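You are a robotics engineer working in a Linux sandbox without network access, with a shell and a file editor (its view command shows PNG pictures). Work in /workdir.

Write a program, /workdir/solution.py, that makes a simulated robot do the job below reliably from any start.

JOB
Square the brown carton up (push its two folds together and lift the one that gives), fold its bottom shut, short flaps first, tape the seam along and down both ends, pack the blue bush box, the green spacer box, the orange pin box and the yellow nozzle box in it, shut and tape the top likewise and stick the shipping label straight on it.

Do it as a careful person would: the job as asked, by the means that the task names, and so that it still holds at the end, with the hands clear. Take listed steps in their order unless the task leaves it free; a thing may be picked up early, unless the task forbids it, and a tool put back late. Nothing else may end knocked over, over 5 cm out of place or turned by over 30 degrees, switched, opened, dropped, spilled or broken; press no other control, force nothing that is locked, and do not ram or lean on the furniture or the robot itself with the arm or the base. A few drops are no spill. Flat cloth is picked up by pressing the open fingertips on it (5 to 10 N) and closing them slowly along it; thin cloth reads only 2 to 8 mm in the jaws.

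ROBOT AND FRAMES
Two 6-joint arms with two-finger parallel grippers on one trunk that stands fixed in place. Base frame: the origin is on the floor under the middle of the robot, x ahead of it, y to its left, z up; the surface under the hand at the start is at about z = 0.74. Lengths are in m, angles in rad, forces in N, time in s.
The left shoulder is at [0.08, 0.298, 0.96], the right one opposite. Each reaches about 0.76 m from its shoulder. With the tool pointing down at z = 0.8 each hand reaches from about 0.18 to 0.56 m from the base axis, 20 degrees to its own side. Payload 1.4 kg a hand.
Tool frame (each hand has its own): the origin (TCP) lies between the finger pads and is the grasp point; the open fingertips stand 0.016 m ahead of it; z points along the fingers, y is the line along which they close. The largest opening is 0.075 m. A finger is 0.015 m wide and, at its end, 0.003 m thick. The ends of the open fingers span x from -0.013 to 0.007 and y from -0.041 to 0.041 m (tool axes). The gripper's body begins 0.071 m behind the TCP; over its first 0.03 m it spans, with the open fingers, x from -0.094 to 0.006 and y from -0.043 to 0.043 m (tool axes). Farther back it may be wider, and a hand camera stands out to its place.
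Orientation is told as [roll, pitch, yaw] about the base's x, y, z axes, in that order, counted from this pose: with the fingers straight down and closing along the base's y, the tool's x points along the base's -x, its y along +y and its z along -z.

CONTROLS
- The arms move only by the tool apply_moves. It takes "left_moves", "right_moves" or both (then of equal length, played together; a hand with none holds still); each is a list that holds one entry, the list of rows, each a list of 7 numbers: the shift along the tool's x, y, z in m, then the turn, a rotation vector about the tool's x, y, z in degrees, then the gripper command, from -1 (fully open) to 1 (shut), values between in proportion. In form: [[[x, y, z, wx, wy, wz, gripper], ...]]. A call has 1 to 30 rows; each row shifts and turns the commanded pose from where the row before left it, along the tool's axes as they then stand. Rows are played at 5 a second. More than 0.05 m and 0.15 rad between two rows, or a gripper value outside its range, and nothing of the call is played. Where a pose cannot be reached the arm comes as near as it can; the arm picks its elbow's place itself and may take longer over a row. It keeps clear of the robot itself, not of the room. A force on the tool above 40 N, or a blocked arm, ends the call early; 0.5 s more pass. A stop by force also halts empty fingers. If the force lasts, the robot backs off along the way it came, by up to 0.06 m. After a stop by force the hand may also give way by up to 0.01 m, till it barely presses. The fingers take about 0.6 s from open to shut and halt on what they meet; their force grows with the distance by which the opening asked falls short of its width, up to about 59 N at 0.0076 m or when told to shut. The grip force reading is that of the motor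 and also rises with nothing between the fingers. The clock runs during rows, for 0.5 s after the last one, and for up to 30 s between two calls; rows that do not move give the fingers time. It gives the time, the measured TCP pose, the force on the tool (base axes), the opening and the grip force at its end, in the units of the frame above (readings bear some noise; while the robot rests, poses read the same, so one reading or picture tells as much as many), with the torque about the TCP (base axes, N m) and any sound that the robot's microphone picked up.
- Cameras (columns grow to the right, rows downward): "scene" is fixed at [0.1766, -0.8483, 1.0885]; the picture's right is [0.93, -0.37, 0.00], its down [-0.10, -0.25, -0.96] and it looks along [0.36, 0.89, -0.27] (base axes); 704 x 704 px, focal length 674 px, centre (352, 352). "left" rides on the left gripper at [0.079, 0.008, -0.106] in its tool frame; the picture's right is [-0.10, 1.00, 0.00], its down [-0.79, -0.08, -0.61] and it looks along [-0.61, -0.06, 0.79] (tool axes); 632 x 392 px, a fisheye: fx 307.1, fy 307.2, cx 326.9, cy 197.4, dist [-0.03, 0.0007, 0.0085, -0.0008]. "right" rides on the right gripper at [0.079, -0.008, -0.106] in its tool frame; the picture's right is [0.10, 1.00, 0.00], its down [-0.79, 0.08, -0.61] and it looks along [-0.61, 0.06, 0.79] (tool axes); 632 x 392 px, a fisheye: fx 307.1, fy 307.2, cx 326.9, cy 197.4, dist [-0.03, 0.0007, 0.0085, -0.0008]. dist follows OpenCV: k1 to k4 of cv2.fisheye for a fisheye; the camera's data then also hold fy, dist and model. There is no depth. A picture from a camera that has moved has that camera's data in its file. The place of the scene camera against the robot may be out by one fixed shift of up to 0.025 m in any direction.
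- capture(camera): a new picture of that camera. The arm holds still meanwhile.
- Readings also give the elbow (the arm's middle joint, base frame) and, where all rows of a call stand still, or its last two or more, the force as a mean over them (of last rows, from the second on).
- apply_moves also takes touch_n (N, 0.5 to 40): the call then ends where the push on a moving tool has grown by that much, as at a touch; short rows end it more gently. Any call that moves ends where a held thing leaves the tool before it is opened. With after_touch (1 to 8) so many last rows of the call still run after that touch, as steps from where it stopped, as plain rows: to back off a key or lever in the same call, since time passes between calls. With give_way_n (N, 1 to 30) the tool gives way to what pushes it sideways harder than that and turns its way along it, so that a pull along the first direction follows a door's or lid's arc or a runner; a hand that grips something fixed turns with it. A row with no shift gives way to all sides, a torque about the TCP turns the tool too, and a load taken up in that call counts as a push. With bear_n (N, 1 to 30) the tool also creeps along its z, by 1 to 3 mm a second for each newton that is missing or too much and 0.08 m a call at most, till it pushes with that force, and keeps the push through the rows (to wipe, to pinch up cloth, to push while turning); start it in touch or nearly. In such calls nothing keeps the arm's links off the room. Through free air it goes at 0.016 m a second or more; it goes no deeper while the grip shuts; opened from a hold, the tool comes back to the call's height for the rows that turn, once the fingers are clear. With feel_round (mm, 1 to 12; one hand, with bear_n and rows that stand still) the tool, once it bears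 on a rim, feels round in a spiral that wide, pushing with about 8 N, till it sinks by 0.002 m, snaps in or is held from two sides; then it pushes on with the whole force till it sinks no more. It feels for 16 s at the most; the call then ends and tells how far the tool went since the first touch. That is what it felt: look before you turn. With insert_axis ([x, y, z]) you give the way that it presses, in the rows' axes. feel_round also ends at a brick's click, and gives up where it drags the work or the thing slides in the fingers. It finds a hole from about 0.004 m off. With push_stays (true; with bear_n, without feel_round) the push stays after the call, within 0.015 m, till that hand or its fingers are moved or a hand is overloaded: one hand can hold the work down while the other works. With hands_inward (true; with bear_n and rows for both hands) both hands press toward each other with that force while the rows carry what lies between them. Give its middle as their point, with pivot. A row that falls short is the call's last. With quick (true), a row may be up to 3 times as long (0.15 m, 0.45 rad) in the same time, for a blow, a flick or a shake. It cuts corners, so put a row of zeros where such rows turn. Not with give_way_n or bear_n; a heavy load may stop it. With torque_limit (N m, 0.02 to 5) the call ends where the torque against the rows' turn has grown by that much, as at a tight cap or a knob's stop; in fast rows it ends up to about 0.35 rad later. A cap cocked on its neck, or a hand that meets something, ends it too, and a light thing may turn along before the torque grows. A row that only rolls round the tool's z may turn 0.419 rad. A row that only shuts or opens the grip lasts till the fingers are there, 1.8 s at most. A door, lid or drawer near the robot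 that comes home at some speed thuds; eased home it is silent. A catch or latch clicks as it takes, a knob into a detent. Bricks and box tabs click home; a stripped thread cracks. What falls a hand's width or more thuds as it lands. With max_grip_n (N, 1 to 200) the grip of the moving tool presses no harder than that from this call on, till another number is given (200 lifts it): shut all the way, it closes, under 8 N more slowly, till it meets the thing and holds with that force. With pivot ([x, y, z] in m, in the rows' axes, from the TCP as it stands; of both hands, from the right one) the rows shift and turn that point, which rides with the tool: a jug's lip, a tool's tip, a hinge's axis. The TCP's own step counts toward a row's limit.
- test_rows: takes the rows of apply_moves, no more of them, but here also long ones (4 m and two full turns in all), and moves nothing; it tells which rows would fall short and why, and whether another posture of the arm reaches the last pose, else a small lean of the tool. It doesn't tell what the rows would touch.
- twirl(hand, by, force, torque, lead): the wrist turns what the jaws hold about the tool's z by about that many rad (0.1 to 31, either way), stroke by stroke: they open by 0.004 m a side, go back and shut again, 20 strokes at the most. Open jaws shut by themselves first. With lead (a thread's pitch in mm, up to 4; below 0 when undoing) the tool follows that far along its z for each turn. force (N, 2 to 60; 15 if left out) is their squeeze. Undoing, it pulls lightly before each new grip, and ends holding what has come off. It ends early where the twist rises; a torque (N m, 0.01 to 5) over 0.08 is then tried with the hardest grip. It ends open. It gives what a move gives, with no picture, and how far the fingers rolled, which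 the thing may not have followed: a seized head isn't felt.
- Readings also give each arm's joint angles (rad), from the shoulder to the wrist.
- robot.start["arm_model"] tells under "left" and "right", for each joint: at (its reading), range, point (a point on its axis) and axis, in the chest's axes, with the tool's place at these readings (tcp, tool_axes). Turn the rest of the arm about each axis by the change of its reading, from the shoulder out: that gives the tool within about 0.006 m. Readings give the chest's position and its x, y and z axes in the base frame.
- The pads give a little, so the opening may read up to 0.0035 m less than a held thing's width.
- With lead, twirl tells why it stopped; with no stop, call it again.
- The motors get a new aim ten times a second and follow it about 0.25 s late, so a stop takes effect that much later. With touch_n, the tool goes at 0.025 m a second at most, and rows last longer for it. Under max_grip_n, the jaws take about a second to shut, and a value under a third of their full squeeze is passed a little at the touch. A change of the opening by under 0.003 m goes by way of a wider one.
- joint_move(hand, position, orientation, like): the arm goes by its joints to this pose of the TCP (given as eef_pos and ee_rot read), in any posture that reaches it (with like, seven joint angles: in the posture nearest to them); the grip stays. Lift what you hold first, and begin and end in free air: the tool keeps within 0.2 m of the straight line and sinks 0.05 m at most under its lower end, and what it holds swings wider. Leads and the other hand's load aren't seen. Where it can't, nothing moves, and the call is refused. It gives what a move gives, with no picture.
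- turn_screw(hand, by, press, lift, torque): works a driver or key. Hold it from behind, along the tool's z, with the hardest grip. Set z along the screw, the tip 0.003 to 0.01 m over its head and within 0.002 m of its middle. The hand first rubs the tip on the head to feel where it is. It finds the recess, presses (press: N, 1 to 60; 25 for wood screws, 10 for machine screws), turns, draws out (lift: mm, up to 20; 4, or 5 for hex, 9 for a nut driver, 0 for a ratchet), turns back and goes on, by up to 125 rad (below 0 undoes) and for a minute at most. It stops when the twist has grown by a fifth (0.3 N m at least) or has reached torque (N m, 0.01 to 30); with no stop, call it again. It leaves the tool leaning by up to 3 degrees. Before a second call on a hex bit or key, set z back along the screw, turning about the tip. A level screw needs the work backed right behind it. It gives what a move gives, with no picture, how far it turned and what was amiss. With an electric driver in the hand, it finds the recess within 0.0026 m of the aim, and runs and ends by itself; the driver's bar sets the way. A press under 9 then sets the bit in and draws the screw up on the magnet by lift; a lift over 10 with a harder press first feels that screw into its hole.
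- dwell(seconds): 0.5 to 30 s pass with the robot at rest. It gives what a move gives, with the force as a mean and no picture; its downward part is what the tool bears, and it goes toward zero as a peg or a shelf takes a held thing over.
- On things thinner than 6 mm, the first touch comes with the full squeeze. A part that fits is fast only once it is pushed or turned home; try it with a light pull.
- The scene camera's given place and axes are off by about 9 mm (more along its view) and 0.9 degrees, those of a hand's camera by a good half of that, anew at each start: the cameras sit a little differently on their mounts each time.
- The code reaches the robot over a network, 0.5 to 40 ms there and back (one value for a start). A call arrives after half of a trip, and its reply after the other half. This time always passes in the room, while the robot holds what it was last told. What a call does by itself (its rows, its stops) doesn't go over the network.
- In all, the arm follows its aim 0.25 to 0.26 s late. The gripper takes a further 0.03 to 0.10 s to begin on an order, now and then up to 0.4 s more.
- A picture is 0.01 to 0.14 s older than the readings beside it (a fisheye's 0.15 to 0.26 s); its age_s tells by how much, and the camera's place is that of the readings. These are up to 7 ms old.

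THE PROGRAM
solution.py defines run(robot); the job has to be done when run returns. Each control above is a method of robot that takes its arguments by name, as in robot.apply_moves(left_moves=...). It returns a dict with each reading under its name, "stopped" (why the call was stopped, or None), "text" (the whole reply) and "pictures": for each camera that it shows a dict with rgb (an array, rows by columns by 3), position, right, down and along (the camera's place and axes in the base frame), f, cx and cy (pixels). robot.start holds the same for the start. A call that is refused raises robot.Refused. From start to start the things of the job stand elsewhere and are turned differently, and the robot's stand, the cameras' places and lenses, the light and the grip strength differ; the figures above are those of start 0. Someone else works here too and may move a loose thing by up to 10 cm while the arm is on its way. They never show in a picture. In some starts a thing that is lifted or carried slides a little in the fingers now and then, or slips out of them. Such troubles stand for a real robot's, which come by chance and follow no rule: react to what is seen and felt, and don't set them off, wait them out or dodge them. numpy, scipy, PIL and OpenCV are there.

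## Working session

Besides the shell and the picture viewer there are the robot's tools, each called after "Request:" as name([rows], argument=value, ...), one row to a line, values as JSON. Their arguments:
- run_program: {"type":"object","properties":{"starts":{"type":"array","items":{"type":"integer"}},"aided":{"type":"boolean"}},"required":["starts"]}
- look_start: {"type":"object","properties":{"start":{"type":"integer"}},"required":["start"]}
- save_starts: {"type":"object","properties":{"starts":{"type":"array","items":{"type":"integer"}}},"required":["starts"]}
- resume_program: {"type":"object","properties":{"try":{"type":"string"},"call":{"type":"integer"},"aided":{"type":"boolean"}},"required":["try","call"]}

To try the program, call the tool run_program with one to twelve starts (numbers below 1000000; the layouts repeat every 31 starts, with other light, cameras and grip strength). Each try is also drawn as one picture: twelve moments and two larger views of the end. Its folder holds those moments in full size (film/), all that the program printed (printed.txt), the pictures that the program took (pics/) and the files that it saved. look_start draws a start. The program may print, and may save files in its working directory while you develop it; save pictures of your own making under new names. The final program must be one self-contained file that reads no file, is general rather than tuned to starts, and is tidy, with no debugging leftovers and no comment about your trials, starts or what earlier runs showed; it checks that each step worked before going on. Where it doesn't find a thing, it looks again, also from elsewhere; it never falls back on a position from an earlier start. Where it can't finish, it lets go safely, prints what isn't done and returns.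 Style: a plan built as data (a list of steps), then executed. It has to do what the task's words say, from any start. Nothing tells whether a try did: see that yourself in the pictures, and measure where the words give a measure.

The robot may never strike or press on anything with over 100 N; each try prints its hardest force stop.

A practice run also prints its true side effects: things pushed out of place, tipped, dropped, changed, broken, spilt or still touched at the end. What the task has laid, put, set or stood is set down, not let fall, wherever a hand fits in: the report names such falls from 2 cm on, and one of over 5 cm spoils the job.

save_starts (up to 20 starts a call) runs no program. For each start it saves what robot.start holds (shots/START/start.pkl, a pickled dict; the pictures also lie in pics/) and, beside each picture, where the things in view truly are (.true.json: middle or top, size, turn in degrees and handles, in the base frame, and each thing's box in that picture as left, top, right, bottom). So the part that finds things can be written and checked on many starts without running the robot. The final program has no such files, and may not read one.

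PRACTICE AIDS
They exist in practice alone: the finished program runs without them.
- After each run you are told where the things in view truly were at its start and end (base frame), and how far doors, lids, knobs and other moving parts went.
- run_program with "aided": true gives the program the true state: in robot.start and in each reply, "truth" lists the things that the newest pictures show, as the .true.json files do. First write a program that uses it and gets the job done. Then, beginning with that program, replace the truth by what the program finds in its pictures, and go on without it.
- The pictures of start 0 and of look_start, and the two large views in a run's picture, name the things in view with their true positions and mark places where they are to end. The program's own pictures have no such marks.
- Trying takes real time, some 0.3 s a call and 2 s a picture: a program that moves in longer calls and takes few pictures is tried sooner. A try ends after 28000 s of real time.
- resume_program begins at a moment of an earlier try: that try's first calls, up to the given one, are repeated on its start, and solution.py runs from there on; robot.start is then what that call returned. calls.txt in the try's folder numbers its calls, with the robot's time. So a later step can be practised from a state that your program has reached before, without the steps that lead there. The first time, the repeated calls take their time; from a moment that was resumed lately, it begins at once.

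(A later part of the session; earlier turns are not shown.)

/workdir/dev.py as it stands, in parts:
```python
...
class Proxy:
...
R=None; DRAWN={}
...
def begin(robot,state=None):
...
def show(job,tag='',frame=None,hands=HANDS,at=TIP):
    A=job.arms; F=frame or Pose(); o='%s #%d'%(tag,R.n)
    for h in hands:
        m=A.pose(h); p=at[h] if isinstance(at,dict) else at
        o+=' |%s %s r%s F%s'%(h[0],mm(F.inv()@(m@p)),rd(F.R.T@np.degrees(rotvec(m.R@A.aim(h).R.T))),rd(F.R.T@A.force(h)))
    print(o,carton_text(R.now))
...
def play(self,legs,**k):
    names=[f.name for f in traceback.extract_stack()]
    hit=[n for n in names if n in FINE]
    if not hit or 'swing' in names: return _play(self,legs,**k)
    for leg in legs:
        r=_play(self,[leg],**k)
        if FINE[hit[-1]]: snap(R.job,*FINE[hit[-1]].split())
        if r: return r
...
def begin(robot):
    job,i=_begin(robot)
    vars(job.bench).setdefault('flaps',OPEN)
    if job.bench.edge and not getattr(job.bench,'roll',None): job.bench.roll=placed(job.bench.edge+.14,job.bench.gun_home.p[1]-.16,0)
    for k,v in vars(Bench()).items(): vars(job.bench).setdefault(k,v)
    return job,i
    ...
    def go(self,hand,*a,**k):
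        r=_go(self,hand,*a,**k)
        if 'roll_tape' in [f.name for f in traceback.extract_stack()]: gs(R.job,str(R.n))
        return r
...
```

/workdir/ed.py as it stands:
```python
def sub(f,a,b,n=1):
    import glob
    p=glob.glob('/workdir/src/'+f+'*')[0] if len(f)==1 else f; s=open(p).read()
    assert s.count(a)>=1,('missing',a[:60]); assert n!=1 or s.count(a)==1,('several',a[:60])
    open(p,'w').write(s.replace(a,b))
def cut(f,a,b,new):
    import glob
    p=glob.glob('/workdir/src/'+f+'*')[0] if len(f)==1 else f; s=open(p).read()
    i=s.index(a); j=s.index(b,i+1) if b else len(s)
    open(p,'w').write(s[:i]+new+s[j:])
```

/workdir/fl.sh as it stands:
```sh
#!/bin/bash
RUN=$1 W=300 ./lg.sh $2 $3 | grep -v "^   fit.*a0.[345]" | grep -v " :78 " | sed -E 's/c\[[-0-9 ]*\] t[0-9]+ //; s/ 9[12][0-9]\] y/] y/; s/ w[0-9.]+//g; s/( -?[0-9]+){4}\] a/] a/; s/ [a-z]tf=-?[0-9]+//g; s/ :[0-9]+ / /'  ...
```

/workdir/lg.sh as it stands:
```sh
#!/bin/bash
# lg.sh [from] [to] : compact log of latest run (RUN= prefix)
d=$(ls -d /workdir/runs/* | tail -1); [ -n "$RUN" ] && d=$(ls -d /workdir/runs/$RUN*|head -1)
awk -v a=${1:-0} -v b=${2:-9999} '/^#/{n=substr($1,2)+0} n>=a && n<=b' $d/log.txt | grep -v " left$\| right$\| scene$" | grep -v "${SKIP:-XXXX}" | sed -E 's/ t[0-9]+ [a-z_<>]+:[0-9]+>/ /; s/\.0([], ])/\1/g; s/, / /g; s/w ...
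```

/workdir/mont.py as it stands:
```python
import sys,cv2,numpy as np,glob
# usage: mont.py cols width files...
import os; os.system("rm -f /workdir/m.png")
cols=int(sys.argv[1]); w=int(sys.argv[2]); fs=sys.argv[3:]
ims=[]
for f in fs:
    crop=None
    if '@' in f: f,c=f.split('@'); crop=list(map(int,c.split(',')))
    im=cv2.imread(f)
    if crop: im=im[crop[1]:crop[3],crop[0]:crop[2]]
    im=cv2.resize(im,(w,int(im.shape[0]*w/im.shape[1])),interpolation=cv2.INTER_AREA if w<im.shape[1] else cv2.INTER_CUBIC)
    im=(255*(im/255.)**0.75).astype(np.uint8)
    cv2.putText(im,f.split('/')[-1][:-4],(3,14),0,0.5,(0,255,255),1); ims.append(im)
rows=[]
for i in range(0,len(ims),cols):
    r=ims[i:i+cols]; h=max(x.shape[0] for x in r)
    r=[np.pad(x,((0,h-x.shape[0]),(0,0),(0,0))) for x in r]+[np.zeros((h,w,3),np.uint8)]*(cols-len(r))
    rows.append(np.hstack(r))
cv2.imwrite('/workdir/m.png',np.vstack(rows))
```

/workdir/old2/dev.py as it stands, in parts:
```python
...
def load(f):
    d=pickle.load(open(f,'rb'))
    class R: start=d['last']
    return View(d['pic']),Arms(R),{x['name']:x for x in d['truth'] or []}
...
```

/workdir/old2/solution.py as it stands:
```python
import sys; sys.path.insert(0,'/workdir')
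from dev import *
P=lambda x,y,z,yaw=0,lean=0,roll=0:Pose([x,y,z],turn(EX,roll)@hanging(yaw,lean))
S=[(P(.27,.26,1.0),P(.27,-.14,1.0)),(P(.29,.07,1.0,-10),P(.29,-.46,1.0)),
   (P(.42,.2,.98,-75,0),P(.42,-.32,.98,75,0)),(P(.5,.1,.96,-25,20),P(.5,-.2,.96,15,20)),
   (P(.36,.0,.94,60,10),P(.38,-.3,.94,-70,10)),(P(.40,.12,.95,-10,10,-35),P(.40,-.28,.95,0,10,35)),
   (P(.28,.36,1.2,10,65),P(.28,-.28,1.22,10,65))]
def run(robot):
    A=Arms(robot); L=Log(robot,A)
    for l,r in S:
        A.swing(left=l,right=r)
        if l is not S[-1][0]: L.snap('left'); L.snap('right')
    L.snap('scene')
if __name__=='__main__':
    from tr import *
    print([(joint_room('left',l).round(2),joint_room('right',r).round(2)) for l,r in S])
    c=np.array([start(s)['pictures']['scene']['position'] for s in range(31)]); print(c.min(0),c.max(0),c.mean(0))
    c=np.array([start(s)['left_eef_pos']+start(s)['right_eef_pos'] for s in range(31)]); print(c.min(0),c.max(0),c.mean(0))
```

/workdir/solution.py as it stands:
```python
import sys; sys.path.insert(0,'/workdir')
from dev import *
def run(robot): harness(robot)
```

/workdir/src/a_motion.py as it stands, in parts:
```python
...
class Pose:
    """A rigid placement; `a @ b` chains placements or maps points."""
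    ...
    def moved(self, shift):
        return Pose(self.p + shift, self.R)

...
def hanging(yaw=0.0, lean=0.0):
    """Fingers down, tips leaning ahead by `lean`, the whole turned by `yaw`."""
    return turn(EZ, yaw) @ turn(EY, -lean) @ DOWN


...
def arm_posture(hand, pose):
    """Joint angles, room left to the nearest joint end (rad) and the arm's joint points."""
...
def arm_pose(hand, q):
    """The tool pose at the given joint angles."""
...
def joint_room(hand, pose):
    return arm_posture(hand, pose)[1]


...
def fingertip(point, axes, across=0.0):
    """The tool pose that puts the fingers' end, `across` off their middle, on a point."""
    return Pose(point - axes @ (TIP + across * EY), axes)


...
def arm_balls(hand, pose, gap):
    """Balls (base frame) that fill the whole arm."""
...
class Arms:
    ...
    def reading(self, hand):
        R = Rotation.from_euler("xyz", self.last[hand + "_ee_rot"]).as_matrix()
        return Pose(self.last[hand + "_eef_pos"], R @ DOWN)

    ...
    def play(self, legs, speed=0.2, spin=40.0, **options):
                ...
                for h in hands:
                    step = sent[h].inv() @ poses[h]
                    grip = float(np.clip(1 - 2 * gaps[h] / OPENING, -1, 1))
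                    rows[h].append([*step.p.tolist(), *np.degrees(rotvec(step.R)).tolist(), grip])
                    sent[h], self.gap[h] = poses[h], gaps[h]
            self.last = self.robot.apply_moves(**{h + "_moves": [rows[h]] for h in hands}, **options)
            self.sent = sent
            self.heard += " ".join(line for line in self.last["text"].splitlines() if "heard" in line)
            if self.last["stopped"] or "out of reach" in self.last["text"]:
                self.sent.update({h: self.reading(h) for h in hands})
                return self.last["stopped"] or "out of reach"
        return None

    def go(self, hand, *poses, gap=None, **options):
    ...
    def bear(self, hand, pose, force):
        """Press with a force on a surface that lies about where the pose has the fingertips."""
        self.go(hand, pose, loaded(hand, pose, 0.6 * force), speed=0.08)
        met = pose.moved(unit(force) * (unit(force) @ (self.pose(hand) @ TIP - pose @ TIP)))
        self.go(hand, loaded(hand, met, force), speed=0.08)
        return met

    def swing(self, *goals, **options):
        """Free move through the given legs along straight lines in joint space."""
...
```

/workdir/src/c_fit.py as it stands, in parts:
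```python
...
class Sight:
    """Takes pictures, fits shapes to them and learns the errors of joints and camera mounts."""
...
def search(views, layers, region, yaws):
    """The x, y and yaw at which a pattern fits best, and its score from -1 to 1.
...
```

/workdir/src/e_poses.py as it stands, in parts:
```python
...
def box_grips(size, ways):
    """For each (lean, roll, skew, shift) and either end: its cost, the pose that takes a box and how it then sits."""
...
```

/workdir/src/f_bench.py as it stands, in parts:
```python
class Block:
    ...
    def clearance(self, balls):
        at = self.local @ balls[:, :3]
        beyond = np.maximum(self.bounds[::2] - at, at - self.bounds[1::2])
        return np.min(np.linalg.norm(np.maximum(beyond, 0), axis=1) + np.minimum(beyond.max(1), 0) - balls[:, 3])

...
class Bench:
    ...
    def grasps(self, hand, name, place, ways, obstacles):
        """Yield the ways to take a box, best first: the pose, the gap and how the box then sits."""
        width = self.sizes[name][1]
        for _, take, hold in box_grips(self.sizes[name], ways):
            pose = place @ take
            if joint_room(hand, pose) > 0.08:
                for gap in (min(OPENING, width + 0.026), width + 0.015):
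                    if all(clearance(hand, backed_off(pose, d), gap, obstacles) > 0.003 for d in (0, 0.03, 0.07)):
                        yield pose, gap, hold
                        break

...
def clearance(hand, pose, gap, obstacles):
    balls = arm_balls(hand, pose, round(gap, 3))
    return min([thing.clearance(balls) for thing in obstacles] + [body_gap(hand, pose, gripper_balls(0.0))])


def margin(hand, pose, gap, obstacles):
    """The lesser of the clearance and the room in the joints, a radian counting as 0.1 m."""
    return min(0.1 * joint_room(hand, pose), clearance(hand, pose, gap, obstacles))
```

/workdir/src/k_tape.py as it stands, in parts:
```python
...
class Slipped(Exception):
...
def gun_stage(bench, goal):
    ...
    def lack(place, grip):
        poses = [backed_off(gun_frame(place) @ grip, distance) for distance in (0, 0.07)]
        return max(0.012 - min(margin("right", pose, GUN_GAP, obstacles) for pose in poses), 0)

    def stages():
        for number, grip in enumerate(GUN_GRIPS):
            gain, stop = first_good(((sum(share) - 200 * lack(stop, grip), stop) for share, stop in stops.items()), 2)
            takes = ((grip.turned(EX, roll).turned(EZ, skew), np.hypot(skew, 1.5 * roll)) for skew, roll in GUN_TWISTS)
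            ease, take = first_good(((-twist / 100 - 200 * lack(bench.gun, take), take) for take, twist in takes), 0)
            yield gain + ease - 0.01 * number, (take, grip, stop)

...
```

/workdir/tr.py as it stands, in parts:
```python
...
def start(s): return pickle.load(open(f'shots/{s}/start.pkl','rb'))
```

```bash
cd /workdir; cat > ph.sh <<'EOF'
#!/bin/bash
# ph.sh RUN from to : phases
grep -E "^#" /workdir/runs/$1/log.txt | grep -v " left$\| right$\| scene$" | awk -v A=$2 -v B=$3 '{n=substr($1,2)+0; if(n>=A&&n<=B){k=$3; sub(/:[0-9]+$/,"",k); if(k!=p){printf "%s %s; ", $1,k}; p=k}}'; echo
EOF
chmod +x ph.sh; sed -i 's/| cut -c1-${W:-150}/| sed -E "s\/\\|([lr]) \\[([-0-9 ]*)\\]\/\\1\\2\/g" | cut -c1-${W:-150}/' fl.sh; ./ph.sh 098_start55 259 360; ./fl.sh 098_start55 259 345 | awk 'NR<22 || NR%3==0' | cut -c1-110
```

```text
#259 run; #260 take_gun:83>travel; #262 move_gun:147>take_gun; #264 take_gun:83>travel; #266 move_gun:147>take_gun; #269 lay_gun:108>travel; #270 move_gun:148>lay_gun; #274 take_gun:83>travel; #277 ready_gun:159>take_gun; #280 lay_strip:204>travel; #285 lay_strip:207>roll_tape; #299 lay_strip:209>roll_tape; #308 tape_seam:253>lay_strip; #309 lay_strip:214>roll_tape; #318 tape_seam:253>lay_strip; #321 lay_strip:217>roll_tape; #339 tape_seam:253>lay_strip; #340 lay_gun:108>travel; #342 tape_seam:254>lay_gun; #345 is_taped:239>travel; #351 go_and_see:112>travel; 
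#259 t405 in[489 -95] y-25 lbf=95 rw=89
== 6 tape the bottom
   fit red [587 -671] [5] a0.89 n77
#262 r597 -677 792 F[-1 0 -2] in[491 -93] y-25 bbf=76 fbf=72 lbf=95 rbf=89stopped in row 6 (right hand): the f
#263 r569 -675 842 F[7 -6 -1] in[491 -93] y-25 bbf=77 fbf=72 lbf=95 rbf=89
   fit red [588 -669] [5] a0.75 n101
#266 r605 -672 790 F[-8 5 2] in[491 -93] y-25 bbf=77 fbf=72 lbf=95 rbf=89
#267 r606 -672 790 F[3 -2 1] in[491 -93] y-25 bbf=77 fbf=73 lbf=95 rbf=89
#268 r607 -672 802 F[-1 0 -5] in[491 -93] y-25 bbf=77 fbf=73 lbf=95 rbf=89
#270 r478 -627 791 F[2 -1 -4] in[491 -93] y-25 bbf=77 fbf=73 lbf=95 rbf=89 rw=89
#271 r478 -627 777 F[2 -3 3] in[491 -93] y-25 bbf=77 fbf=73 lbf=95 rbf=89 rw=89
#272 r444 -648 854 F[0 0 -1] in[491 -93] y-25 bbf=77 fbf=73 lbf=95 rbf=89 rw=89
   fit red [462 -627] [35] a0.82 n125
#277 r512 -614 776 F[-3 3 1] in[491 -93] y-25 bbf=77 fbf=73 lbf=95 rbf=89 rw=89
#278 r512 -614 776 F[2 -4 2] in[491 -93] y-25 bbf=77 fbf=73 lbf=95 rbf=89 rw=89
#279 r513 -613 788 F[-1 1 -6] in[491 -93] y-25 bbf=77 fbf=73 lbf=95 rbf=89 rw=89
   fit red [-2 -1] [-1.466] a0.60 n115
#285 r635 -153 1172 F[-6 1 -7] in[491 -93] y-25 bbf=77 fbf=73 lbf=95 rbf=89 rw=89
#286 r653 -164 1095 F[-8 1 -7] in[491 -93] y-25 bbf=77 fbf=73 lbf=95 rbf=89 rw=89
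#287 r637 -157 1093 F[9 0 -2] in[491 -93] y-25 bbf=77 fbf=73 lbf=95 rbf=89 rw=89
#288 r619 -146 1087 F[6 -1 -3] in[465 -79] y-25 bbf=78 fbf=72 lbf=95 rbf=89 rw=89
#291 r591 -122 1108 F[-3 0 -6] in[437 -64] y-23 bbf=78 fbf=72 lbf=95 rbf=89 rw=89
#294 r589 -122 1140 F[-2 -1 -4] in[437 -63] y-23 bbf=78 fbf=72 lbf=95 rbf=89 rw=89
#299 r576 -128 1163 F[7 0 -1] in[437 -63] y-23 bbf=78 fbf=72 lbf=95 rbf=89 rw=89
#302 r585 -124 1110 F[0 0 -2] in[437 -63] y-23 bbf=78 fbf=72 lbf=95 rbf=89 rw=89
#305 r546 -104 1110 F[6 -1 -3] in[437 -63] y-23 bbf=78 fbf=72 lbf=95 rbf=89 rw=89
#308 l569 61 1040 F[-7 2 -2] in[272 45 899] y-66 bbf=45 fbf=53 lbf=95 rbf=87 rw=90
#311 r440 -56 1093 F[2 1 -3] in[227 -7 857] y-90 bbf=46 fbf=51 lbf=94 rbf=87 rw=90
#314 r365 -20 1075 F[0 -1 -5] in[227 -7 857] y-90 bbf=46 fbf=51 lbf=94 rbf=87 rw=90
#317 r293 14 1057 F[1 3 -3] in[227 -7 857] y-90 bbf=46 fbf=51 lbf=94 rbf=87 rw=90
#320 l533 -48 1020 F[6 -4 2] in[227 -7 857] y-90 bbf=46 fbf=51 lbf=94 rbf=87 rw=90
#323 r210 30 1058 F[1 -1 -2] in[227 -7 857] y-90 bbf=46 fbf=51 lbf=94 rbf=87 rw=90
#326 r232 22 1056 F[1 -1 -2] in[227 -7 857] y-90 bbf=46 fbf=51 lbf=94 rbf=87 rw=90
#329 r269 11 1055 F[-1 0 -2] in[227 -7 857] y-90 bbf=46 fbf=51 lbf=94 rbf=87 rw=90
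#332 r230 23 1040 F[0 -1 -2] in[227 -7 857] y-90 bbf=46 fbf=51 lbf=94 rbf=87 rw=90
#335 r269 -1 1023 F[0 -1 -1] in[227 -7 857] y-90 bbf=46 fbf=51 lbf=94 rbf=87 rw=90
#338 r294 -6 1216 F[-2 -2 -6] in[227 -7 857] y-90 bbf=46 fbf=51 lbf=94 rbf=87 rw=90
#343 r512 -613 776 F[6 -5 1] in[227 -7 857] y-90 bbf=46 lbf=94 rbf=87 rw=90
```

```bash
cd /workdir && grep -H "passed its limit" runs/0[89]*/log.txt | sed -E 's/runs\///; s/\/log.txt//; s/ (c|in)\[.*stopped in/ /; s/\(.*//' | cut -c1-130; cat > t.py <<'EOF'
from dev import *
import re
for r,c,h in (('098_start55',51,'right'),('098_start55',262,'right'),('098_start20',351,'left'),('097_start7',51,'right')):
    d=pickle.load(open('runs/%s/v%03d.pkl'%(r,c-1),'rb')); L=d['last']
    l=[x for x in open('runs/%s/log.txt'%r) if x.startswith('#%d '%c)][0]; p=vec(*re.search(r'\|[lr] \[([^]]*)',l).group(1).split())/1000
    P=Pose(p,Rotation.from_euler('xyz',L[h+'_ee_rot']).as_matrix()@DOWN); q=arm_posture(h,P)[0]; off=d['errors'][Sight.SLOTS[h]][:6]; T=arm_pose(h,q+off)
    b=arm_balls(h,T,.06); print(r,c,q,'off',np.degrees(off).round(1),'tip',T@TIP,'lean %.0f'%np.degrees(np.arccos(-T.R[2,2])),'cam',T@vec(.09,0,-.118))
    print('   ',[(k[:6],x['centre'],x['yaw']) for k,x in d['T'].items() if 'box' in k or 'roll' in k or 'bin' in k or 'feeder' in k])
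EOF
python3 t.py
```

```text
080_start37:#182 t288 fold_flaps:140>fold_long_flaps:126 |r [361 -197 964] F[2 -1 2] w0.0  row 3 
080_start37:#187 t299 fold_flaps:140>fold_long_flaps:132 |r [369 -173 947] F[2 0 0] w0.0  row 3 
080_start46:#61 t111 square_up:187>raise_walls:156 |l [405 -18 774] F[2 1 1] w2.1 |r [406 -316 917] F[1 -6 7] w32.0  row 7 
082_start46:#72 t128 square_up:221>raise_walls:181 |l [411 50 788] F[-1 5 6] w1.9 |r [408 -244 914] F[-3 -5 7] w32.0  row 7 
083_start46:#425 t744 pack:37>take_box:54 |l [321 330 794] F[2 2 3] w74.5  row 4 
088_start57:#158 t276 is_blocked:142><genexpr>:142 |l [382 -63 1018] F[-1 3 10] w0.0  row 2 
096_start55:#222 t353 shift_gun:100>take_gun:77 |r [597 -674 794] F[0 0 -2] w50.3  row 6 
097_start7:#51 t90 move_gun:140>take_gun:82 |r [686 -538 786] F[4 -2 0] w70.0  row 6 
098_start20:#351 t576 pack:37>take_box:57 |l [370 168 791] F[2 1 3] w70.8  row 4 
098_start55:#51 t102 shift_a_box:94>take_box:57 |r [698 -56 797] F[-3 -2 -1] w65.9  row 4 
098_start55:#262 t412 move_gun:147>take_gun:89 |r [597 -677 792] F[-1 0 -2] w69.6  row 6 
098_start55 51 [ 0.351  1.348  0.595  0.326  1.508 -0.014] off [-0.5  2.2 -2.3  5.  -0.4 -3.2] tip [ 0.697 -0.063  0.764] lean 45 cam [ 0.554 -0.131  0.794]
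    [('blue b', [0.415, 0.334, 0.759], 91.0), ('green ', [0.442, 0.179, 0.757], 103.0), ('orange', [0.72, -0.058, 0.755], -64.0), ('yellow', [0.415, 0.26, 0.758], -90.0), ('label ', [0.767, 0.073, 0.777], -119.0)]
098_start55 262 [-0.716  1.4    0.476  0.555  1.009 -0.587] off [-0.5  2.2 -2.3  5.  -0.4 -3.2] tip [ 0.594 -0.672  0.762] lean 47 cam [ 0.436 -0.689  0.788]
    [('orange', [0.486, 0.117, 0.755], -88.0), ('small ', [0.5, -0.81, 0.764], -90.0), ('large ', [0.69, -0.8, 0.764], -90.0)]
098_start20 351 [ 0.293  0.355  2.246  0.26   1.127 -1.058] off [-1.8  0.9 -1.8  2.6 -3.  -0.9] tip [0.373 0.162 0.78 ] lean 32 cam [0.348 0.306 0.846]
    [('blue b', [0.452, -0.171, 0.766], 64.0), ('green ', [0.35, 0.175, 0.757], 11.0), ('orange', [0.31, 0.289, 0.755], -151.0), ('notes ', [0.52, 0.315, 0.802], -90.0), ('label ', [0.7, 0.097, 0.777], -93.0)]
097_start7 51 [-0.469  1.404  0.529  0.548  0.894 -1.389] off [-0.8  0.6 -0.8  2.3 -0.1  1.3] tip [ 0.687 -0.537  0.769] lean 51 cam [ 0.578 -0.652  0.798]
    [('blue b', [0.322, -0.009, 0.759], -10.0), ('green ', [0.36, 0.123, 0.757], -48.0), ('orange', [0.452, -0.003, 0.755], 106.0), ('yellow', [0.481, 0.092, 0.758], 115.0), ('large ', [0.59, -0.8, 0.764], -90.0), ('return', [0.85, -0.74, 0.802], 0.0)]
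```

```bash
cd /workdir && cat > e.py <<'EOF'
from ed import *
sub('a','''            if self.last["stopped"] or "out of reach" in self.last["text"]:
                self.sent.update({h: self.reading(h) for h in hands})
                return self.last["stopped"] or "out of reach"
        return None
''','''            if self.last["stopped"]:
                return self.after_stop(hands)
            if "out of reach" in self.last["text"]:
                self.sent.update({h: self.reading(h) for h in hands})
                return "out of reach"
        return None

    def after_stop(self, moved):
        """A stop leaves both hands aiming where they stand, so one that was pressing on something presses anew."""
        reason = self.last["stopped"]
        pressing = {h: self.aim(h) for h in HANDS if h not in moved and self.lag(h, self.aim(h)) > 0.008}
        self.sent = {h: self.reading(h) for h in HANDS}
        if pressing:
            self.play([pressing], speed=0.08)
        self.last = {**self.last, "stopped": reason}
        return reason
''')
sub('k','''        return max(0.012 - min(margin("right", pose, GUN_GAP, obstacles) for pose in poses), 0)
''','''        return max(6 * max(0.3 - joint_room("right", pose), 0) + 200 * max(0.012 - clearance("right", pose, GUN_GAP, obstacles), 0)
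                   for pose in poses)
''')
sub('k','200 * lack(','lack(',2)
sub('f','''        for _, take, hold in box_grips(self.sizes[name], ways):
            pose = place @ take
            if joint_room(hand, pose) > 0.08:''','''        for (least, most), (_, take, hold) in product(((0.2, 9), (0.08, 0.2)), box_grips(self.sizes[name], ways)):
            pose = place @ take
            if least < joint_room(hand, pose) <= most:''')
EOF
python3 e.py; grep -H "lay_gun.*stopped" runs/0[6-9]*/log.txt | sed -E 's/runs\///; s/\/log.txt//; s/ c\[[^]]*\]//' | cut -c1-230 | head -5; ./lg.sh 1 1 >/dev/null; RUN=098_start20 W=100 ./lg.sh 348 358 | grep -v "a0.[0-3]"; python3 - <<'EOF'
import pickle
for c in (350,355,356,357):
    try: d=pickle.load(open('/workdir/runs/098_start20/v%d.pkl'%c,'rb')); print(c,[(x['centre'],x['yaw']) for k,x in d['T'].items() if 'green' in k])
    except Exception: pass
EOF
./fl.sh 098_start22 547 604 | awk 'NR<16 || NR%4==0' | sed -E 's/in\[/[/' | cut -c1-100; grep contrast runs/098_start22/log.txt | cut -c1-120
```

```text
071_start3:#141 t242 shift_gun:95>lay_gun:88 |r [431 -457 754] F[0 0 2] w22.0 t90 in[477 -50 921] y-6.0 bbf=2 lbf=102 rbf=48stopped in row 2 (right hand): the force on the tool changed by as much as was asked; the commanded pose n
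080_start35:#536 t852 shift_gun:95>lay_gun:88 |r [440 -596 763] F[-2 -1 2] w21.9 t90 btf=90 fbf=90 ftf=90 ltf=90 rbf=90 rtf=95 rw=88stopped in row 2 (right hand): the force on the tool changed by as much as was asked; the commande
097_start13:#52 t98 move_gun:141>lay_gun:101 |r [391 -670 768] F[2 -1 -3] w22.0 t0 in[315 -206 828] y-68.0 rw=2stopped in row 2 (right hand): the force on the tool changed by as much as was asked; the commanded pose now lies on th
097_start7:#60 t103 move_gun:141>lay_gun:101 |r [476 -656 789] F[-2 2 3] w21.8 in[507 -163 829] y-119.0 rw=2stopped in row 2 (right hand): the force on the tool changed by as much as was asked; the commanded pose now lies on the r
098_start29:#598 t928 tape_seam:254>lay_gun:108 |r [449 -622 768] F[-3 5 2] w21.9 t90 bbf=90 btf=90 ftf=90 ltf=90 rbf=90 rtf=97 rw=89stopped in row 2 (right hand): the force on the tool changed by as much as was asked; the command
#348 :78 |r [329 -300 1016] F[-1 2 -1] w75 c[375 -199 792] t90 in[411 -120 748] y155 rw=88
#349 :78 |l [366 187 833] F[0 0 2] w70.8 c[375 -199 792] t90 in[411 -120 748] y155 rw=88
   fit green [374 161] [100] a0.96 n107
#351 :57 |l [370 168 791] F[2 1 3] w70.8 c[375 -199 792] t90 rw=88stopped in row 4 (left hand): the 
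#352 :62 |l [368 182 832] F[0 0 -1] w70.8 c[375 -199 792] t90 rw=88
#353 :78 |r [329 -300 1017] F[0 1 1] w75 c[375 -199 792] t90 rw=88
#354 :78 |l [368 182 832] F[1 -1 -1] w70.8 c[375 -199 792] t90 rw=88
   fit green [319 185] [103] a0.94 n111
#356 :78 |r [329 -300 1017] F[-1 1 -1] w75 c[375 -199 792] t90 rw=88
#357 :78 |l [312 209 832] F[0 0 2] w70.8 c[375 -199 792] t90 rw=88
   fit green [324 186] [103] a0.93 n108
350 [([0.35, 0.175, 0.757], 11.0)]
355 [([0.322, 0.189, 0.757], 12.0)]
#547 r611 -147 1057 F[2 -2 -6] rw=88heard: rip
#548 r622 -152 1061 F[-8 0 -5] rw=88
#549 r593 -139 1082 F[2 0 -4] rw=88
#552 r561 -124 1080 F[7 0 -3] rw=88
#553 r558 -125 1062 F[0 -2 4] rw=88
#554 r563 -123 1061 F[0 0 2] rw=88
#555 r558 -122 1062 F[5 0 1] rw=88
#556 r537 -114 1062 F[5 0 3] rw=88
#557 r522 -106 1062 F[3 0 2] rw=88
#558 r504 -98 1062 F[3 0 3] rw=88
#559 r492 -92 1062 F[2 -1 3] rw=88
#560 r476 -84 1062 F[4 0 3] rw=88heard: snap rip
#561 l530 64 901 F[-5 1 0] rw=88
#562 r454 -73 1062 F[2 1 3] rw=88heard: rip
#563 r430 -63 1060 F[2 0 3] rw=88heard: rip
#564 r404 -53 1057 F[3 0 2] rw=88
#568 r306 -4 1039 F[0 -1 2] rw=88
#572 l510 -64 866 F[0 1 15] rw=88
#576 r187 50 974 F[-1 -1 -1] rw=88
#580 r214 35 973 F[-6 2 -1] rw=88
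#584 r219 34 964 F[-8 1 0] rw=88
#588 r219 34 948 F[-9 3 -5] rw=88
#592 l531 64 899 F[5 -2 0] rw=88
   fit card [466 -90] [-27 -2 90 89 90 87] a0.86 n533
2.03 2.00 1.95 1.88 1.84 1.79 1.72 1.68 2.03 1.98 2.05 2.07 1.83 1.86 1.96 1.97 1.81 1.78 contrast
0.99 1.00 0.97 0.97 0.99 2.04 2.02 2.03 0.95 0.96 1.00 2.08 1.76 0.88 1.37 1.61 1.50 1.44 contrast
2.00 1.94 2.07 2.04 2.00 2.03 2.00 2.01 2.02 2.12 2.07 2.09 1.80 1.74 1.86 1.70 1.61 1.52 contrast
```

```bash
cd /workdir && grep -h -o "stopped in row.*" runs/0[5-9]*/log.txt | sed -E 's/row [0-9]+ \((left|right) hand\)//; s/[0-9]+ N/N/' | cut -c1-200| sort | uniq -c | sort -rn | head; grep -rh -o "commanded pose now lies.\{0,200\}" runs/*/printed.txt runs/0[0-4]*/log.txt 2>/dev/null | awk '{print length($0), $0}' | sort -rn | head -2; grep -H "changed by as much" runs/0[6-9]*/log.txt | grep -E "shift_gun|move_gun" | cut -c1-60
```

```text
    224 stopped in : the force on the tool changed by as much as was asked; the commanded pose now lies on the row's line
     17 stopped in : the held thing left the tool; the commanded pose is now the measured one
     10 stopped in : the force on the tool passed its limit at N (the readings are from after the stop); the commande
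      6 stopped in : the force on the tool changed by as much as was asked; the commanded pose now lies on the row's lin
      5 stopped in : the force on the tool passed its limit at N (the readings are from after the stop); the commanded
41 commanded pose now lies on the row's line
41 commanded pose now lies on the row's line
runs/071_start3/log.txt:#141 t242 shift_gun:95>lay_gun:88 |r
runs/080_start35/log.txt:#536 t852 shift_gun:95>lay_gun:88 |
runs/097_start13/log.txt:#52 t98 move_gun:141>lay_gun:101 |r
runs/097_start7/log.txt:#60 t103 move_gun:141>lay_gun:101 |r
```

```bash
cd /workdir && cat > solution.py <<'EOF'
import sys; sys.path.insert(0,'/workdir')
from dev import *
import dev
def run(robot):
    job,i=begin(robot); A=job.arms
    L=fingertip(vec(.42,0,.75),hanging(-30,15)); Rr=fingertip(vec(.35,-.4,.74),hanging(0,10))
    A.swing({'right':Rr.moved(.04*EZ)}); A.swing({'left':L.moved(.05*EZ)}); A.bear('left',L,-14*EZ); show(job,'a')
    A.go('right',Rr.moved(-.04*EZ),touch_n=10); print([l for l in dev.R.robot.start['text'].split('\n') if 0]); show(job,'b')
    A.go('left',L.moved(.05*EZ)); A.go('right',Rr.moved(.04*EZ)); show(job,'c')
    A.bear('left',L,-14*EZ); show(job,'a')
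    r=robot.apply_moves(right_moves=[[[0,0,.04,0,0,0,-1]]*2],touch_n=10); A.last=r; print([l for l in r['text'].split('\n') if 'stop' in l]); show(job,'b')
    A.last=robot.dwell(seconds=2); show(job,'b2')
EOF
```

```text
(no output)
```

Request:
run_program(starts=[0], aided=true)

```text
start 0: the program ran to its end; ended at 21 s after 12 calls; force stops 0; side effects: pk carton left bottom is still touched; picture: runs/099_start0/film.png
truly, at the start (base frame, m): brown carton middle [0.45, -0.045, 0.742], turned -90.0 degrees; blue bush box middle [0.367, 0.144, 0.759], turned -154.0 degrees; brown carton inside top [0.405, -0.045, 0.828], turned -90.0 degrees; green spacer box middle [0.307, 0.296, 0.757], turned -155.0 degrees; orange pin box middle [0.516, 0.154, 0.755], turned 67.0 degrees; yellow nozzle box middle [0.435, 0.281, 0.758], turned -174.0 degrees; shipping label middle [0.62, 0.205, 0.815], turned -90.0 degrees; brown carton front bottom flap middle [0.356, -0.045, 0.742], turned to 0.0 degrees (shut 90.0, open 0.0); brown carton left bottom flap middle [0.36, -0.01, 0.749], turned to 0.0 degrees (shut 90.0, open 0.0); brown carton back bottom flap middle [0.356, -0.215, 0.752], turned to 0.0 degrees (shut 90.0, open 0.0); brown carton left wall middle [0.45, -0.01, 0.749], turned to 2.0 degrees (shut 90.0, open 0.0); brown carton right bottom flap middle [0.36, -0.25, 0.745], turned to -0.0 degrees (shut 90.0, open 0.0); brown carton back wall middle [0.45, -0.215, 0.752], turned to 178.0 degrees (shut 90.0, open 0.0); notes bin middle [0.52, 0.415, 0.802], turned -90.0 degrees; brown carton right wall middle [0.45, -0.25, 0.745], turned to 2.0 degrees (shut 90.0, open 0.0); brown carton left top flap middle [0.54, -0.01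, 0.749], turned to 0.0 degrees (shut 90.0, open 0.0)
truly, at the end (base frame, m): brown carton middle [0.45, -0.045, 0.742], turned -90.0 degrees; blue bush box middle [0.367, 0.144, 0.759], turned -154.0 degrees; brown carton inside top [0.405, -0.045, 0.828], turned -90.0 degrees; green spacer box middle [0.307, 0.296, 0.757], turned -155.0 degrees; orange pin box middle [0.516, 0.154, 0.755], turned 67.0 degrees; yellow nozzle box middle [0.435, 0.281, 0.758], turned -174.0 degrees; shipping label middle [0.62, 0.205, 0.815], turned -90.0 degrees; brown carton left wall middle [0.45, -0.01, 0.749], turned to 2.0 degrees (shut 90.0, open 0.0); brown carton left bottom flap middle [0.36, -0.01, 0.748], turned to 0.2 degrees (shut 90.0, open 0.0); brown carton front bottom flap middle [0.356, -0.045, 0.742], turned to 0.1 degrees (shut 90.0, open 0.0); brown carton left top flap middle [0.54, -0.01, 0.749], turned to 0.0 degrees (shut 90.0, open 0.0); brown carton front top flap middle [0.544, -0.045, 0.742], turned to -0.0 degrees (shut 90.0, open 0.0); red tape gun middle [0.474, -0.456, 0.769], turned 10.0 degrees; brown carton right bottom flap middle [0.36, -0.25, 0.745], turned to -0.0 degrees (shut 90.0, open 0.0); brown carton back bottom flap middle [0.356, -0.215, 0.752], turned to 0.0 degrees (shut 90.0, open 0.0); brown carton back wall middle [0.45, -0.215, 0.752], turned to 178.0 degrees (shut 90.0, open 0.0)
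truly, parts that move: brown carton front bottom flap turns from 90 (shut) to 0 (open) degrees: 0 at the start, 0 to 0.1 on the way, 0.1 at the end; brown carton left bottom flap turns from 90 (shut) to 0 (open) degrees: 0 at the start, 0 to 0.3 on the way, 0.2 at the end; brown carton back bottom flap turns from 90 (shut) to 0 (open) degrees: 0 at the start, 0 to 0 on the way, 0 at the end; brown carton left wall turns from 90 (shut) to 0 (open) degrees: 2 at the start, 2 to 2 on the way, 2 at the end; brown carton right bottom flap turns from 90 (shut) to 0 (open) degrees: -0 at the start, -0 to -0 on the way, -0 at the end; brown carton back wall turns from 90 (shut) to 0 (open) degrees: 178 at the start, 178 to 178 on the way, 178 at the end; brown carton right wall turns from 90 (shut) to 0 (open) degrees: 2 at the start, 2 to 2 on the way, 2 at the end; brown carton left top flap turns from 90 (shut) to 0 (open) degrees: 0 at the start, 0 to 0 on the way, 0 at the end
a #4 |l [417 -1 751] r[-3 -1 0] F[-1 2 15] |r [350 -399 780] r[0 0 0] F[1 -1 0] c[450 -45 742] t0 in[405 -45 828] y-90.0 rw=2
[]
b #6 |l [417 -2 751] r[-3 -1 0] F[0 0 18] |r [348 -400 740] r[0 0 0] F[2 0 2] c[450 -45 742] t0 in[405 -45 828] y-90.0 rw=2
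c #8 |l [420 1 797] r[0 0 0] F[-1 0 -1] |r [350 -401 779] r[0 0 0] F[0 1 -2] c[450 -45 742] t0 in[405 -45 828] y-90.0 rw=2
a #10 |l [417 1 751] r[-2 -2 0] F[1 2 18] |r [351 -401 779] r[0 0 0] F[0 0 -1] c[450 -45 742] t0 in[405 -45 828] y-90.0 rw=2
["stopped in row 2 (right hand): the force on the tool changed by as much as was asked; the commanded pose now lies on the row's line, as far along as the tool got"]
b #10 |l [419 0 753] r[-3 -2 0] F[-1 3 4] |r [357 -402 740] r[0 0 0] F[2 0 1] c[450 -45 742] t0 in[405 -45 828] y-90.0 rw=2
b2 #10 |l [419 0 753] r[-3 -2 0] F[-1 2 5] |r [357 -402 740] r[0 0 0] F[-1 0 1] c[450 -45 742] t0 in[405 -45 828] y-90.0 rw=2
```

```bash
cd /workdir && sed -n 1,125p src/c_fit.py; grep -n -A16 "def mask" src/b_camera.py; grep -n "^HUES\|^COLOURS" -A4 src/b_camera.py; cd runs; python3 ../mont.py 3 520 098_start18/o53[79]_right.png 098_start18/o541_right.png 097_start22/o04[3]_right.png 097_start5/o04[4]_right.png 097_start0/o04[4]_right.png 097_start55/o0{49,51}_right.png 2>&1 | tail -1; ls 098_start18/o5[34]* 097_start{22,5,0,55}/o0[45]* | tr '\n' ' '
```

```text
def outline_matches(view, corners, faces, mask, hidden, reach):
    """Pair points on a shape's outline with the mask's edge, looking `reach` pixels to either side.

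    Returns each point as a mix of the corners, its outward normal, the pixel found, and how many were sought."""
    cover = view.paint(corners[list(face)] for face in faces)
    pixels = view.project(corners)
    mixes, ends = [], np.eye(len(corners))
    for a, b in {tuple(sorted(edge)) for face in faces for edge in zip(face, np.roll(face, 1))}:
        count = int(np.clip(np.linalg.norm(pixels[a] - pixels[b]) / 6, 1, 30))
        share = ((np.arange(count) + 0.7) / (count + 0.4))[:, None]
        mixes.append([ends[a] + t * (ends[b] - ends[a]) for t in (share, share + 0.01)])
    mix, further = np.concatenate(mixes, axis=1)
    at = view.project(mix @ corners)
    normal = (view.project(further @ corners) - at)[:, ::-1] * vec(1, -1)
    normal /= np.linalg.norm(normal, axis=1, keepdims=True) + 1e-12
    side = sample(cover, at - 2.5 * normal) - sample(cover, at + 2.5 * normal)
    keep = (np.abs(side) > 0.8) & (sample(hidden, at, 1) == 0)
    mix, at, normal = mix[keep], at[keep], (normal * np.sign(side)[:, None])[keep]
    if not keep.any():
        return mix, normal, at, 0
    steps = np.arange(-reach - 5, reach + 6)
    lines = at[:, None] + steps[None, :, None] * normal[:, None]
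    leaving = ndimage.correlate1d(sample(mask, lines), vec(1, 1, 1, 0, -1, -1, -1) / 3, axis=1, mode="nearest")
    blocked = ndimage.maximum_filter1d(sample(hidden, lines, 1), 7, axis=1) > 0
    slope = np.linalg.norm(np.gradient(sample(view.image, lines), axis=1), axis=2)
    good = (leaving > 0.5) & ~blocked & (np.abs(steps) <= reach)
    nearest = np.argmax(np.where(good, 2 + leaving - 0.7 * np.abs(steps) / reach, 0), axis=1)
    weight = (slope * (np.abs(steps - steps[nearest][:, None]) <= 2)) ** 4 + 1e-20
    found = at + normal * ((weight @ steps) / weight.sum(1))[:, None]
    ok = good.any(1)
    return mix[ok], normal[ok], found[ok], len(ok)


BLOCK_FACES = [(0, 1, 2, 3), (4, 5, 6, 7), (0, 1, 5, 4), (1, 2, 6, 5), (2, 3, 7, 6), (3, 0, 4, 7)]


def rectangle(x0, x1, y0, y1, z=0.0):
    return np.array([(x0, y0, z), (x1, y0, z), (x1, y1, z), (x0, y1, z)], float)


def block(x0, x1, y0, y1, z0, z1):
    return np.vstack([rectangle(x0, x1, y0, y1, z) for z in (z0, z1)])


def placed(x, y, yaw, z=TABLE):
    return Pose((x, y, z), turn(EZ, yaw))


def nudged(pose, change):
    return Pose(pose.p + change[:3], Rotation.from_rotvec(change[3:]).as_matrix() @ pose.R)


class Shape:
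    """Something whose corners follow from a few numbers, the first three mostly x, y and yaw.

    `parts` pairs a colour with the faces whose joint outline it fills; `spread` is how far each
    number may lie off its guess; `carrier` is the hand in whose tool axes the corners are given."""

    def __init__(self, build, parts, values, spread, carrier=None):
        self.build, self.parts, self.carrier = build, parts, carrier
        self.values, self.spread = vec(*values), vec(*spread)
        self.sought = self.agreeing = 0
        self.doubt = self.spread

    @property
    def place(self):
        return placed(*self.values[:3])

    @property
    def agreement(self):
        return self.agreeing / (self.sought + 5)


class Sight:
    """Takes pictures, fits shapes to them and learns the errors of joints and camera mounts."""

    SLOTS = {"left": slice(0, 12), "right": slice(12, 24), "scene": slice(24, 30)}
    ARM_ERRORS = np.r_[[0.06] * 6, [0.005] * 3, [0.006] * 3]
    SCENE_ERRORS = np.r_[[0.02] * 3, [0.016] * 3]
    ARM_PLAY = vec(0.004, 0.003, 0.003, 0.007, 0.008, 0.01)
    SCENE_PLAY = np.r_[[0.001] * 3, [0.001] * 3]

    def __init__(self, arms):
        self.arms = arms
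        self.errors = np.zeros(30)
        self.white = {name: white_of(np.asarray(p["rgb"])) for name, p in arms.robot.start["pictures"].items()}

    def look(self, *cameras):
        return [self.view(name, self.arms.robot.capture(camera=name)["pictures"][name]) for name in cameras]

    def view(self, name, picture):
        view = View(picture, self.white[name])
        view.name, view.play, view.mount = name, np.zeros(6), view.pose
        view.angles = {h: arm_posture(h, self.arms.reading(h))[0] for h in HANDS}
        if name in HANDS:
            view.mount = self.arms.reading(name).inv() @ view.pose
        view.beyond, view.widths = view.hidden, {h: round(self.arms.width(h), 3) for h in HANDS}
        self.hide_arms(view)
        return view

    def hide_arms(self, view):
        self.aim(view)
        view.hidden = view.beyond.copy()
        for h in HANDS:
            view.hide(arm_balls(h, view.tools[h], view.widths[h]))

    def aim(self, view):
        """Put the camera where the errors say; returns how it shifts and turns with each of them."""
        errors = self.errors[self.SLOTS[view.name]]
        angles = {h: view.angles[h] + self.errors[self.SLOTS[h]][:6] + view.play * (h == view.name) for h in HANDS}
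        view.tools = {h: arm_pose(h, angles[h]) for h in HANDS}
        if view.name not in HANDS:
            view.pose = nudged(view.mount, errors + view.play)
            return np.eye(6)
        tool, joints = view.tools[view.name], twists(view.name, angles[view.name])
        view.pose = tool @ nudged(view.mount, errors[6:])
        joints[:, :3] += np.cross(joints[:, 3:], view.pose.p - tool.p)
        return np.vstack([joints, np.kron(np.eye(2), tool.R.T)])

    def error_prior(self):
        """Inverse covariance of the errors; the joints' offsets nearly cancel at the fingertips."""
        prior = np.diag(np.r_[self.ARM_ERRORS, self.ARM_ERRORS, self.SCENE_ERRORS] ** -2)
        for h in HANDS:
63:    def mask(self, colour):
64-        if colour == "white":
65-            return (self.saturation < 0.17) & (self.value > 0.42)
66-        if colour == "dark":
67-            return (self.saturation < 0.35) & (self.value < 0.42)
68-        first, last, least, most = COLOURS[colour]
69-        return (((self.hue - first) % 360 < last - first) & (self.saturation > least)
70-                & (self.saturation <= most) & (self.saturation * self.value > 0.045))
71-
72-    def solid(self, colour):
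73-        """The colour's mask with print, slits and specks closed."""
74-        return cv2.morphologyEx(self.mask(colour).astype(np.uint8), cv2.MORPH_CLOSE, np.ones((3, 3), np.uint8))
75-
76-    def hide(self, balls):
77-        """Mark what the balls cover, and dark pixels next to it, as not to be seen."""
78-        cover = np.zeros(self.hue.shape, np.uint8)
79-        angles = np.linspace(0, 2 * np.pi, 12, endpoint=False)[:, None]
4:COLOURS = {"card": (23, 45, 0.17, 1), "tape": (24, 40, 0.56, 1), "orange": (12, 27, 0.45, 1),
5-           "yellow": (42, 62, 0.4, 1), "green": (115, 160, 0.3, 1), "blue": (208, 236, 0.33, 1),
6-           "red": (-14, 9, 0.4, 1)}
7-
8-
AttributeError: 'NoneType' object has no attribute 'shape'
097_start0/o040_scene.png 097_start0/o042_right.png 097_start0/o044_right.png 097_start0/o046_right.png 097_start0/o048_right.png 097_start22/o046_scene.png 097_start22/o048_right.png 097_start22/o050_right.png 097_start22/o052_right.png 097_start22/o054_right.png 097_start22/o056_right.png 097_start22/o058_right.png 097_start5/o040_scene.png 097_start5/o042_right.png 097_start5/o044_right.png 097_start5/o046_right.png 097_start5/o048_right.png 097_start55/o045_scene.png 097_start55/o047_right.png 097_start55/o049_right.png 097_start55/o051_right.png 097_start55/o053_right.png 098_start18/o536_right.png 098_start18/o538_right.png 098_start18/o540_right.png 098_start18/o542_right.png 
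```

```bash
cd /workdir/runs; python3 ../mont.py 3 480 098_start18/o5{36,38,40}_right.png 097_start22/o050_right.png 097_start5/o044_right.png 097_start0/o044_right.png 097_start55/o049_right.png 097_start55/o045_scene.png 098_start18/film/11*.png
```

```text
(no output)
```

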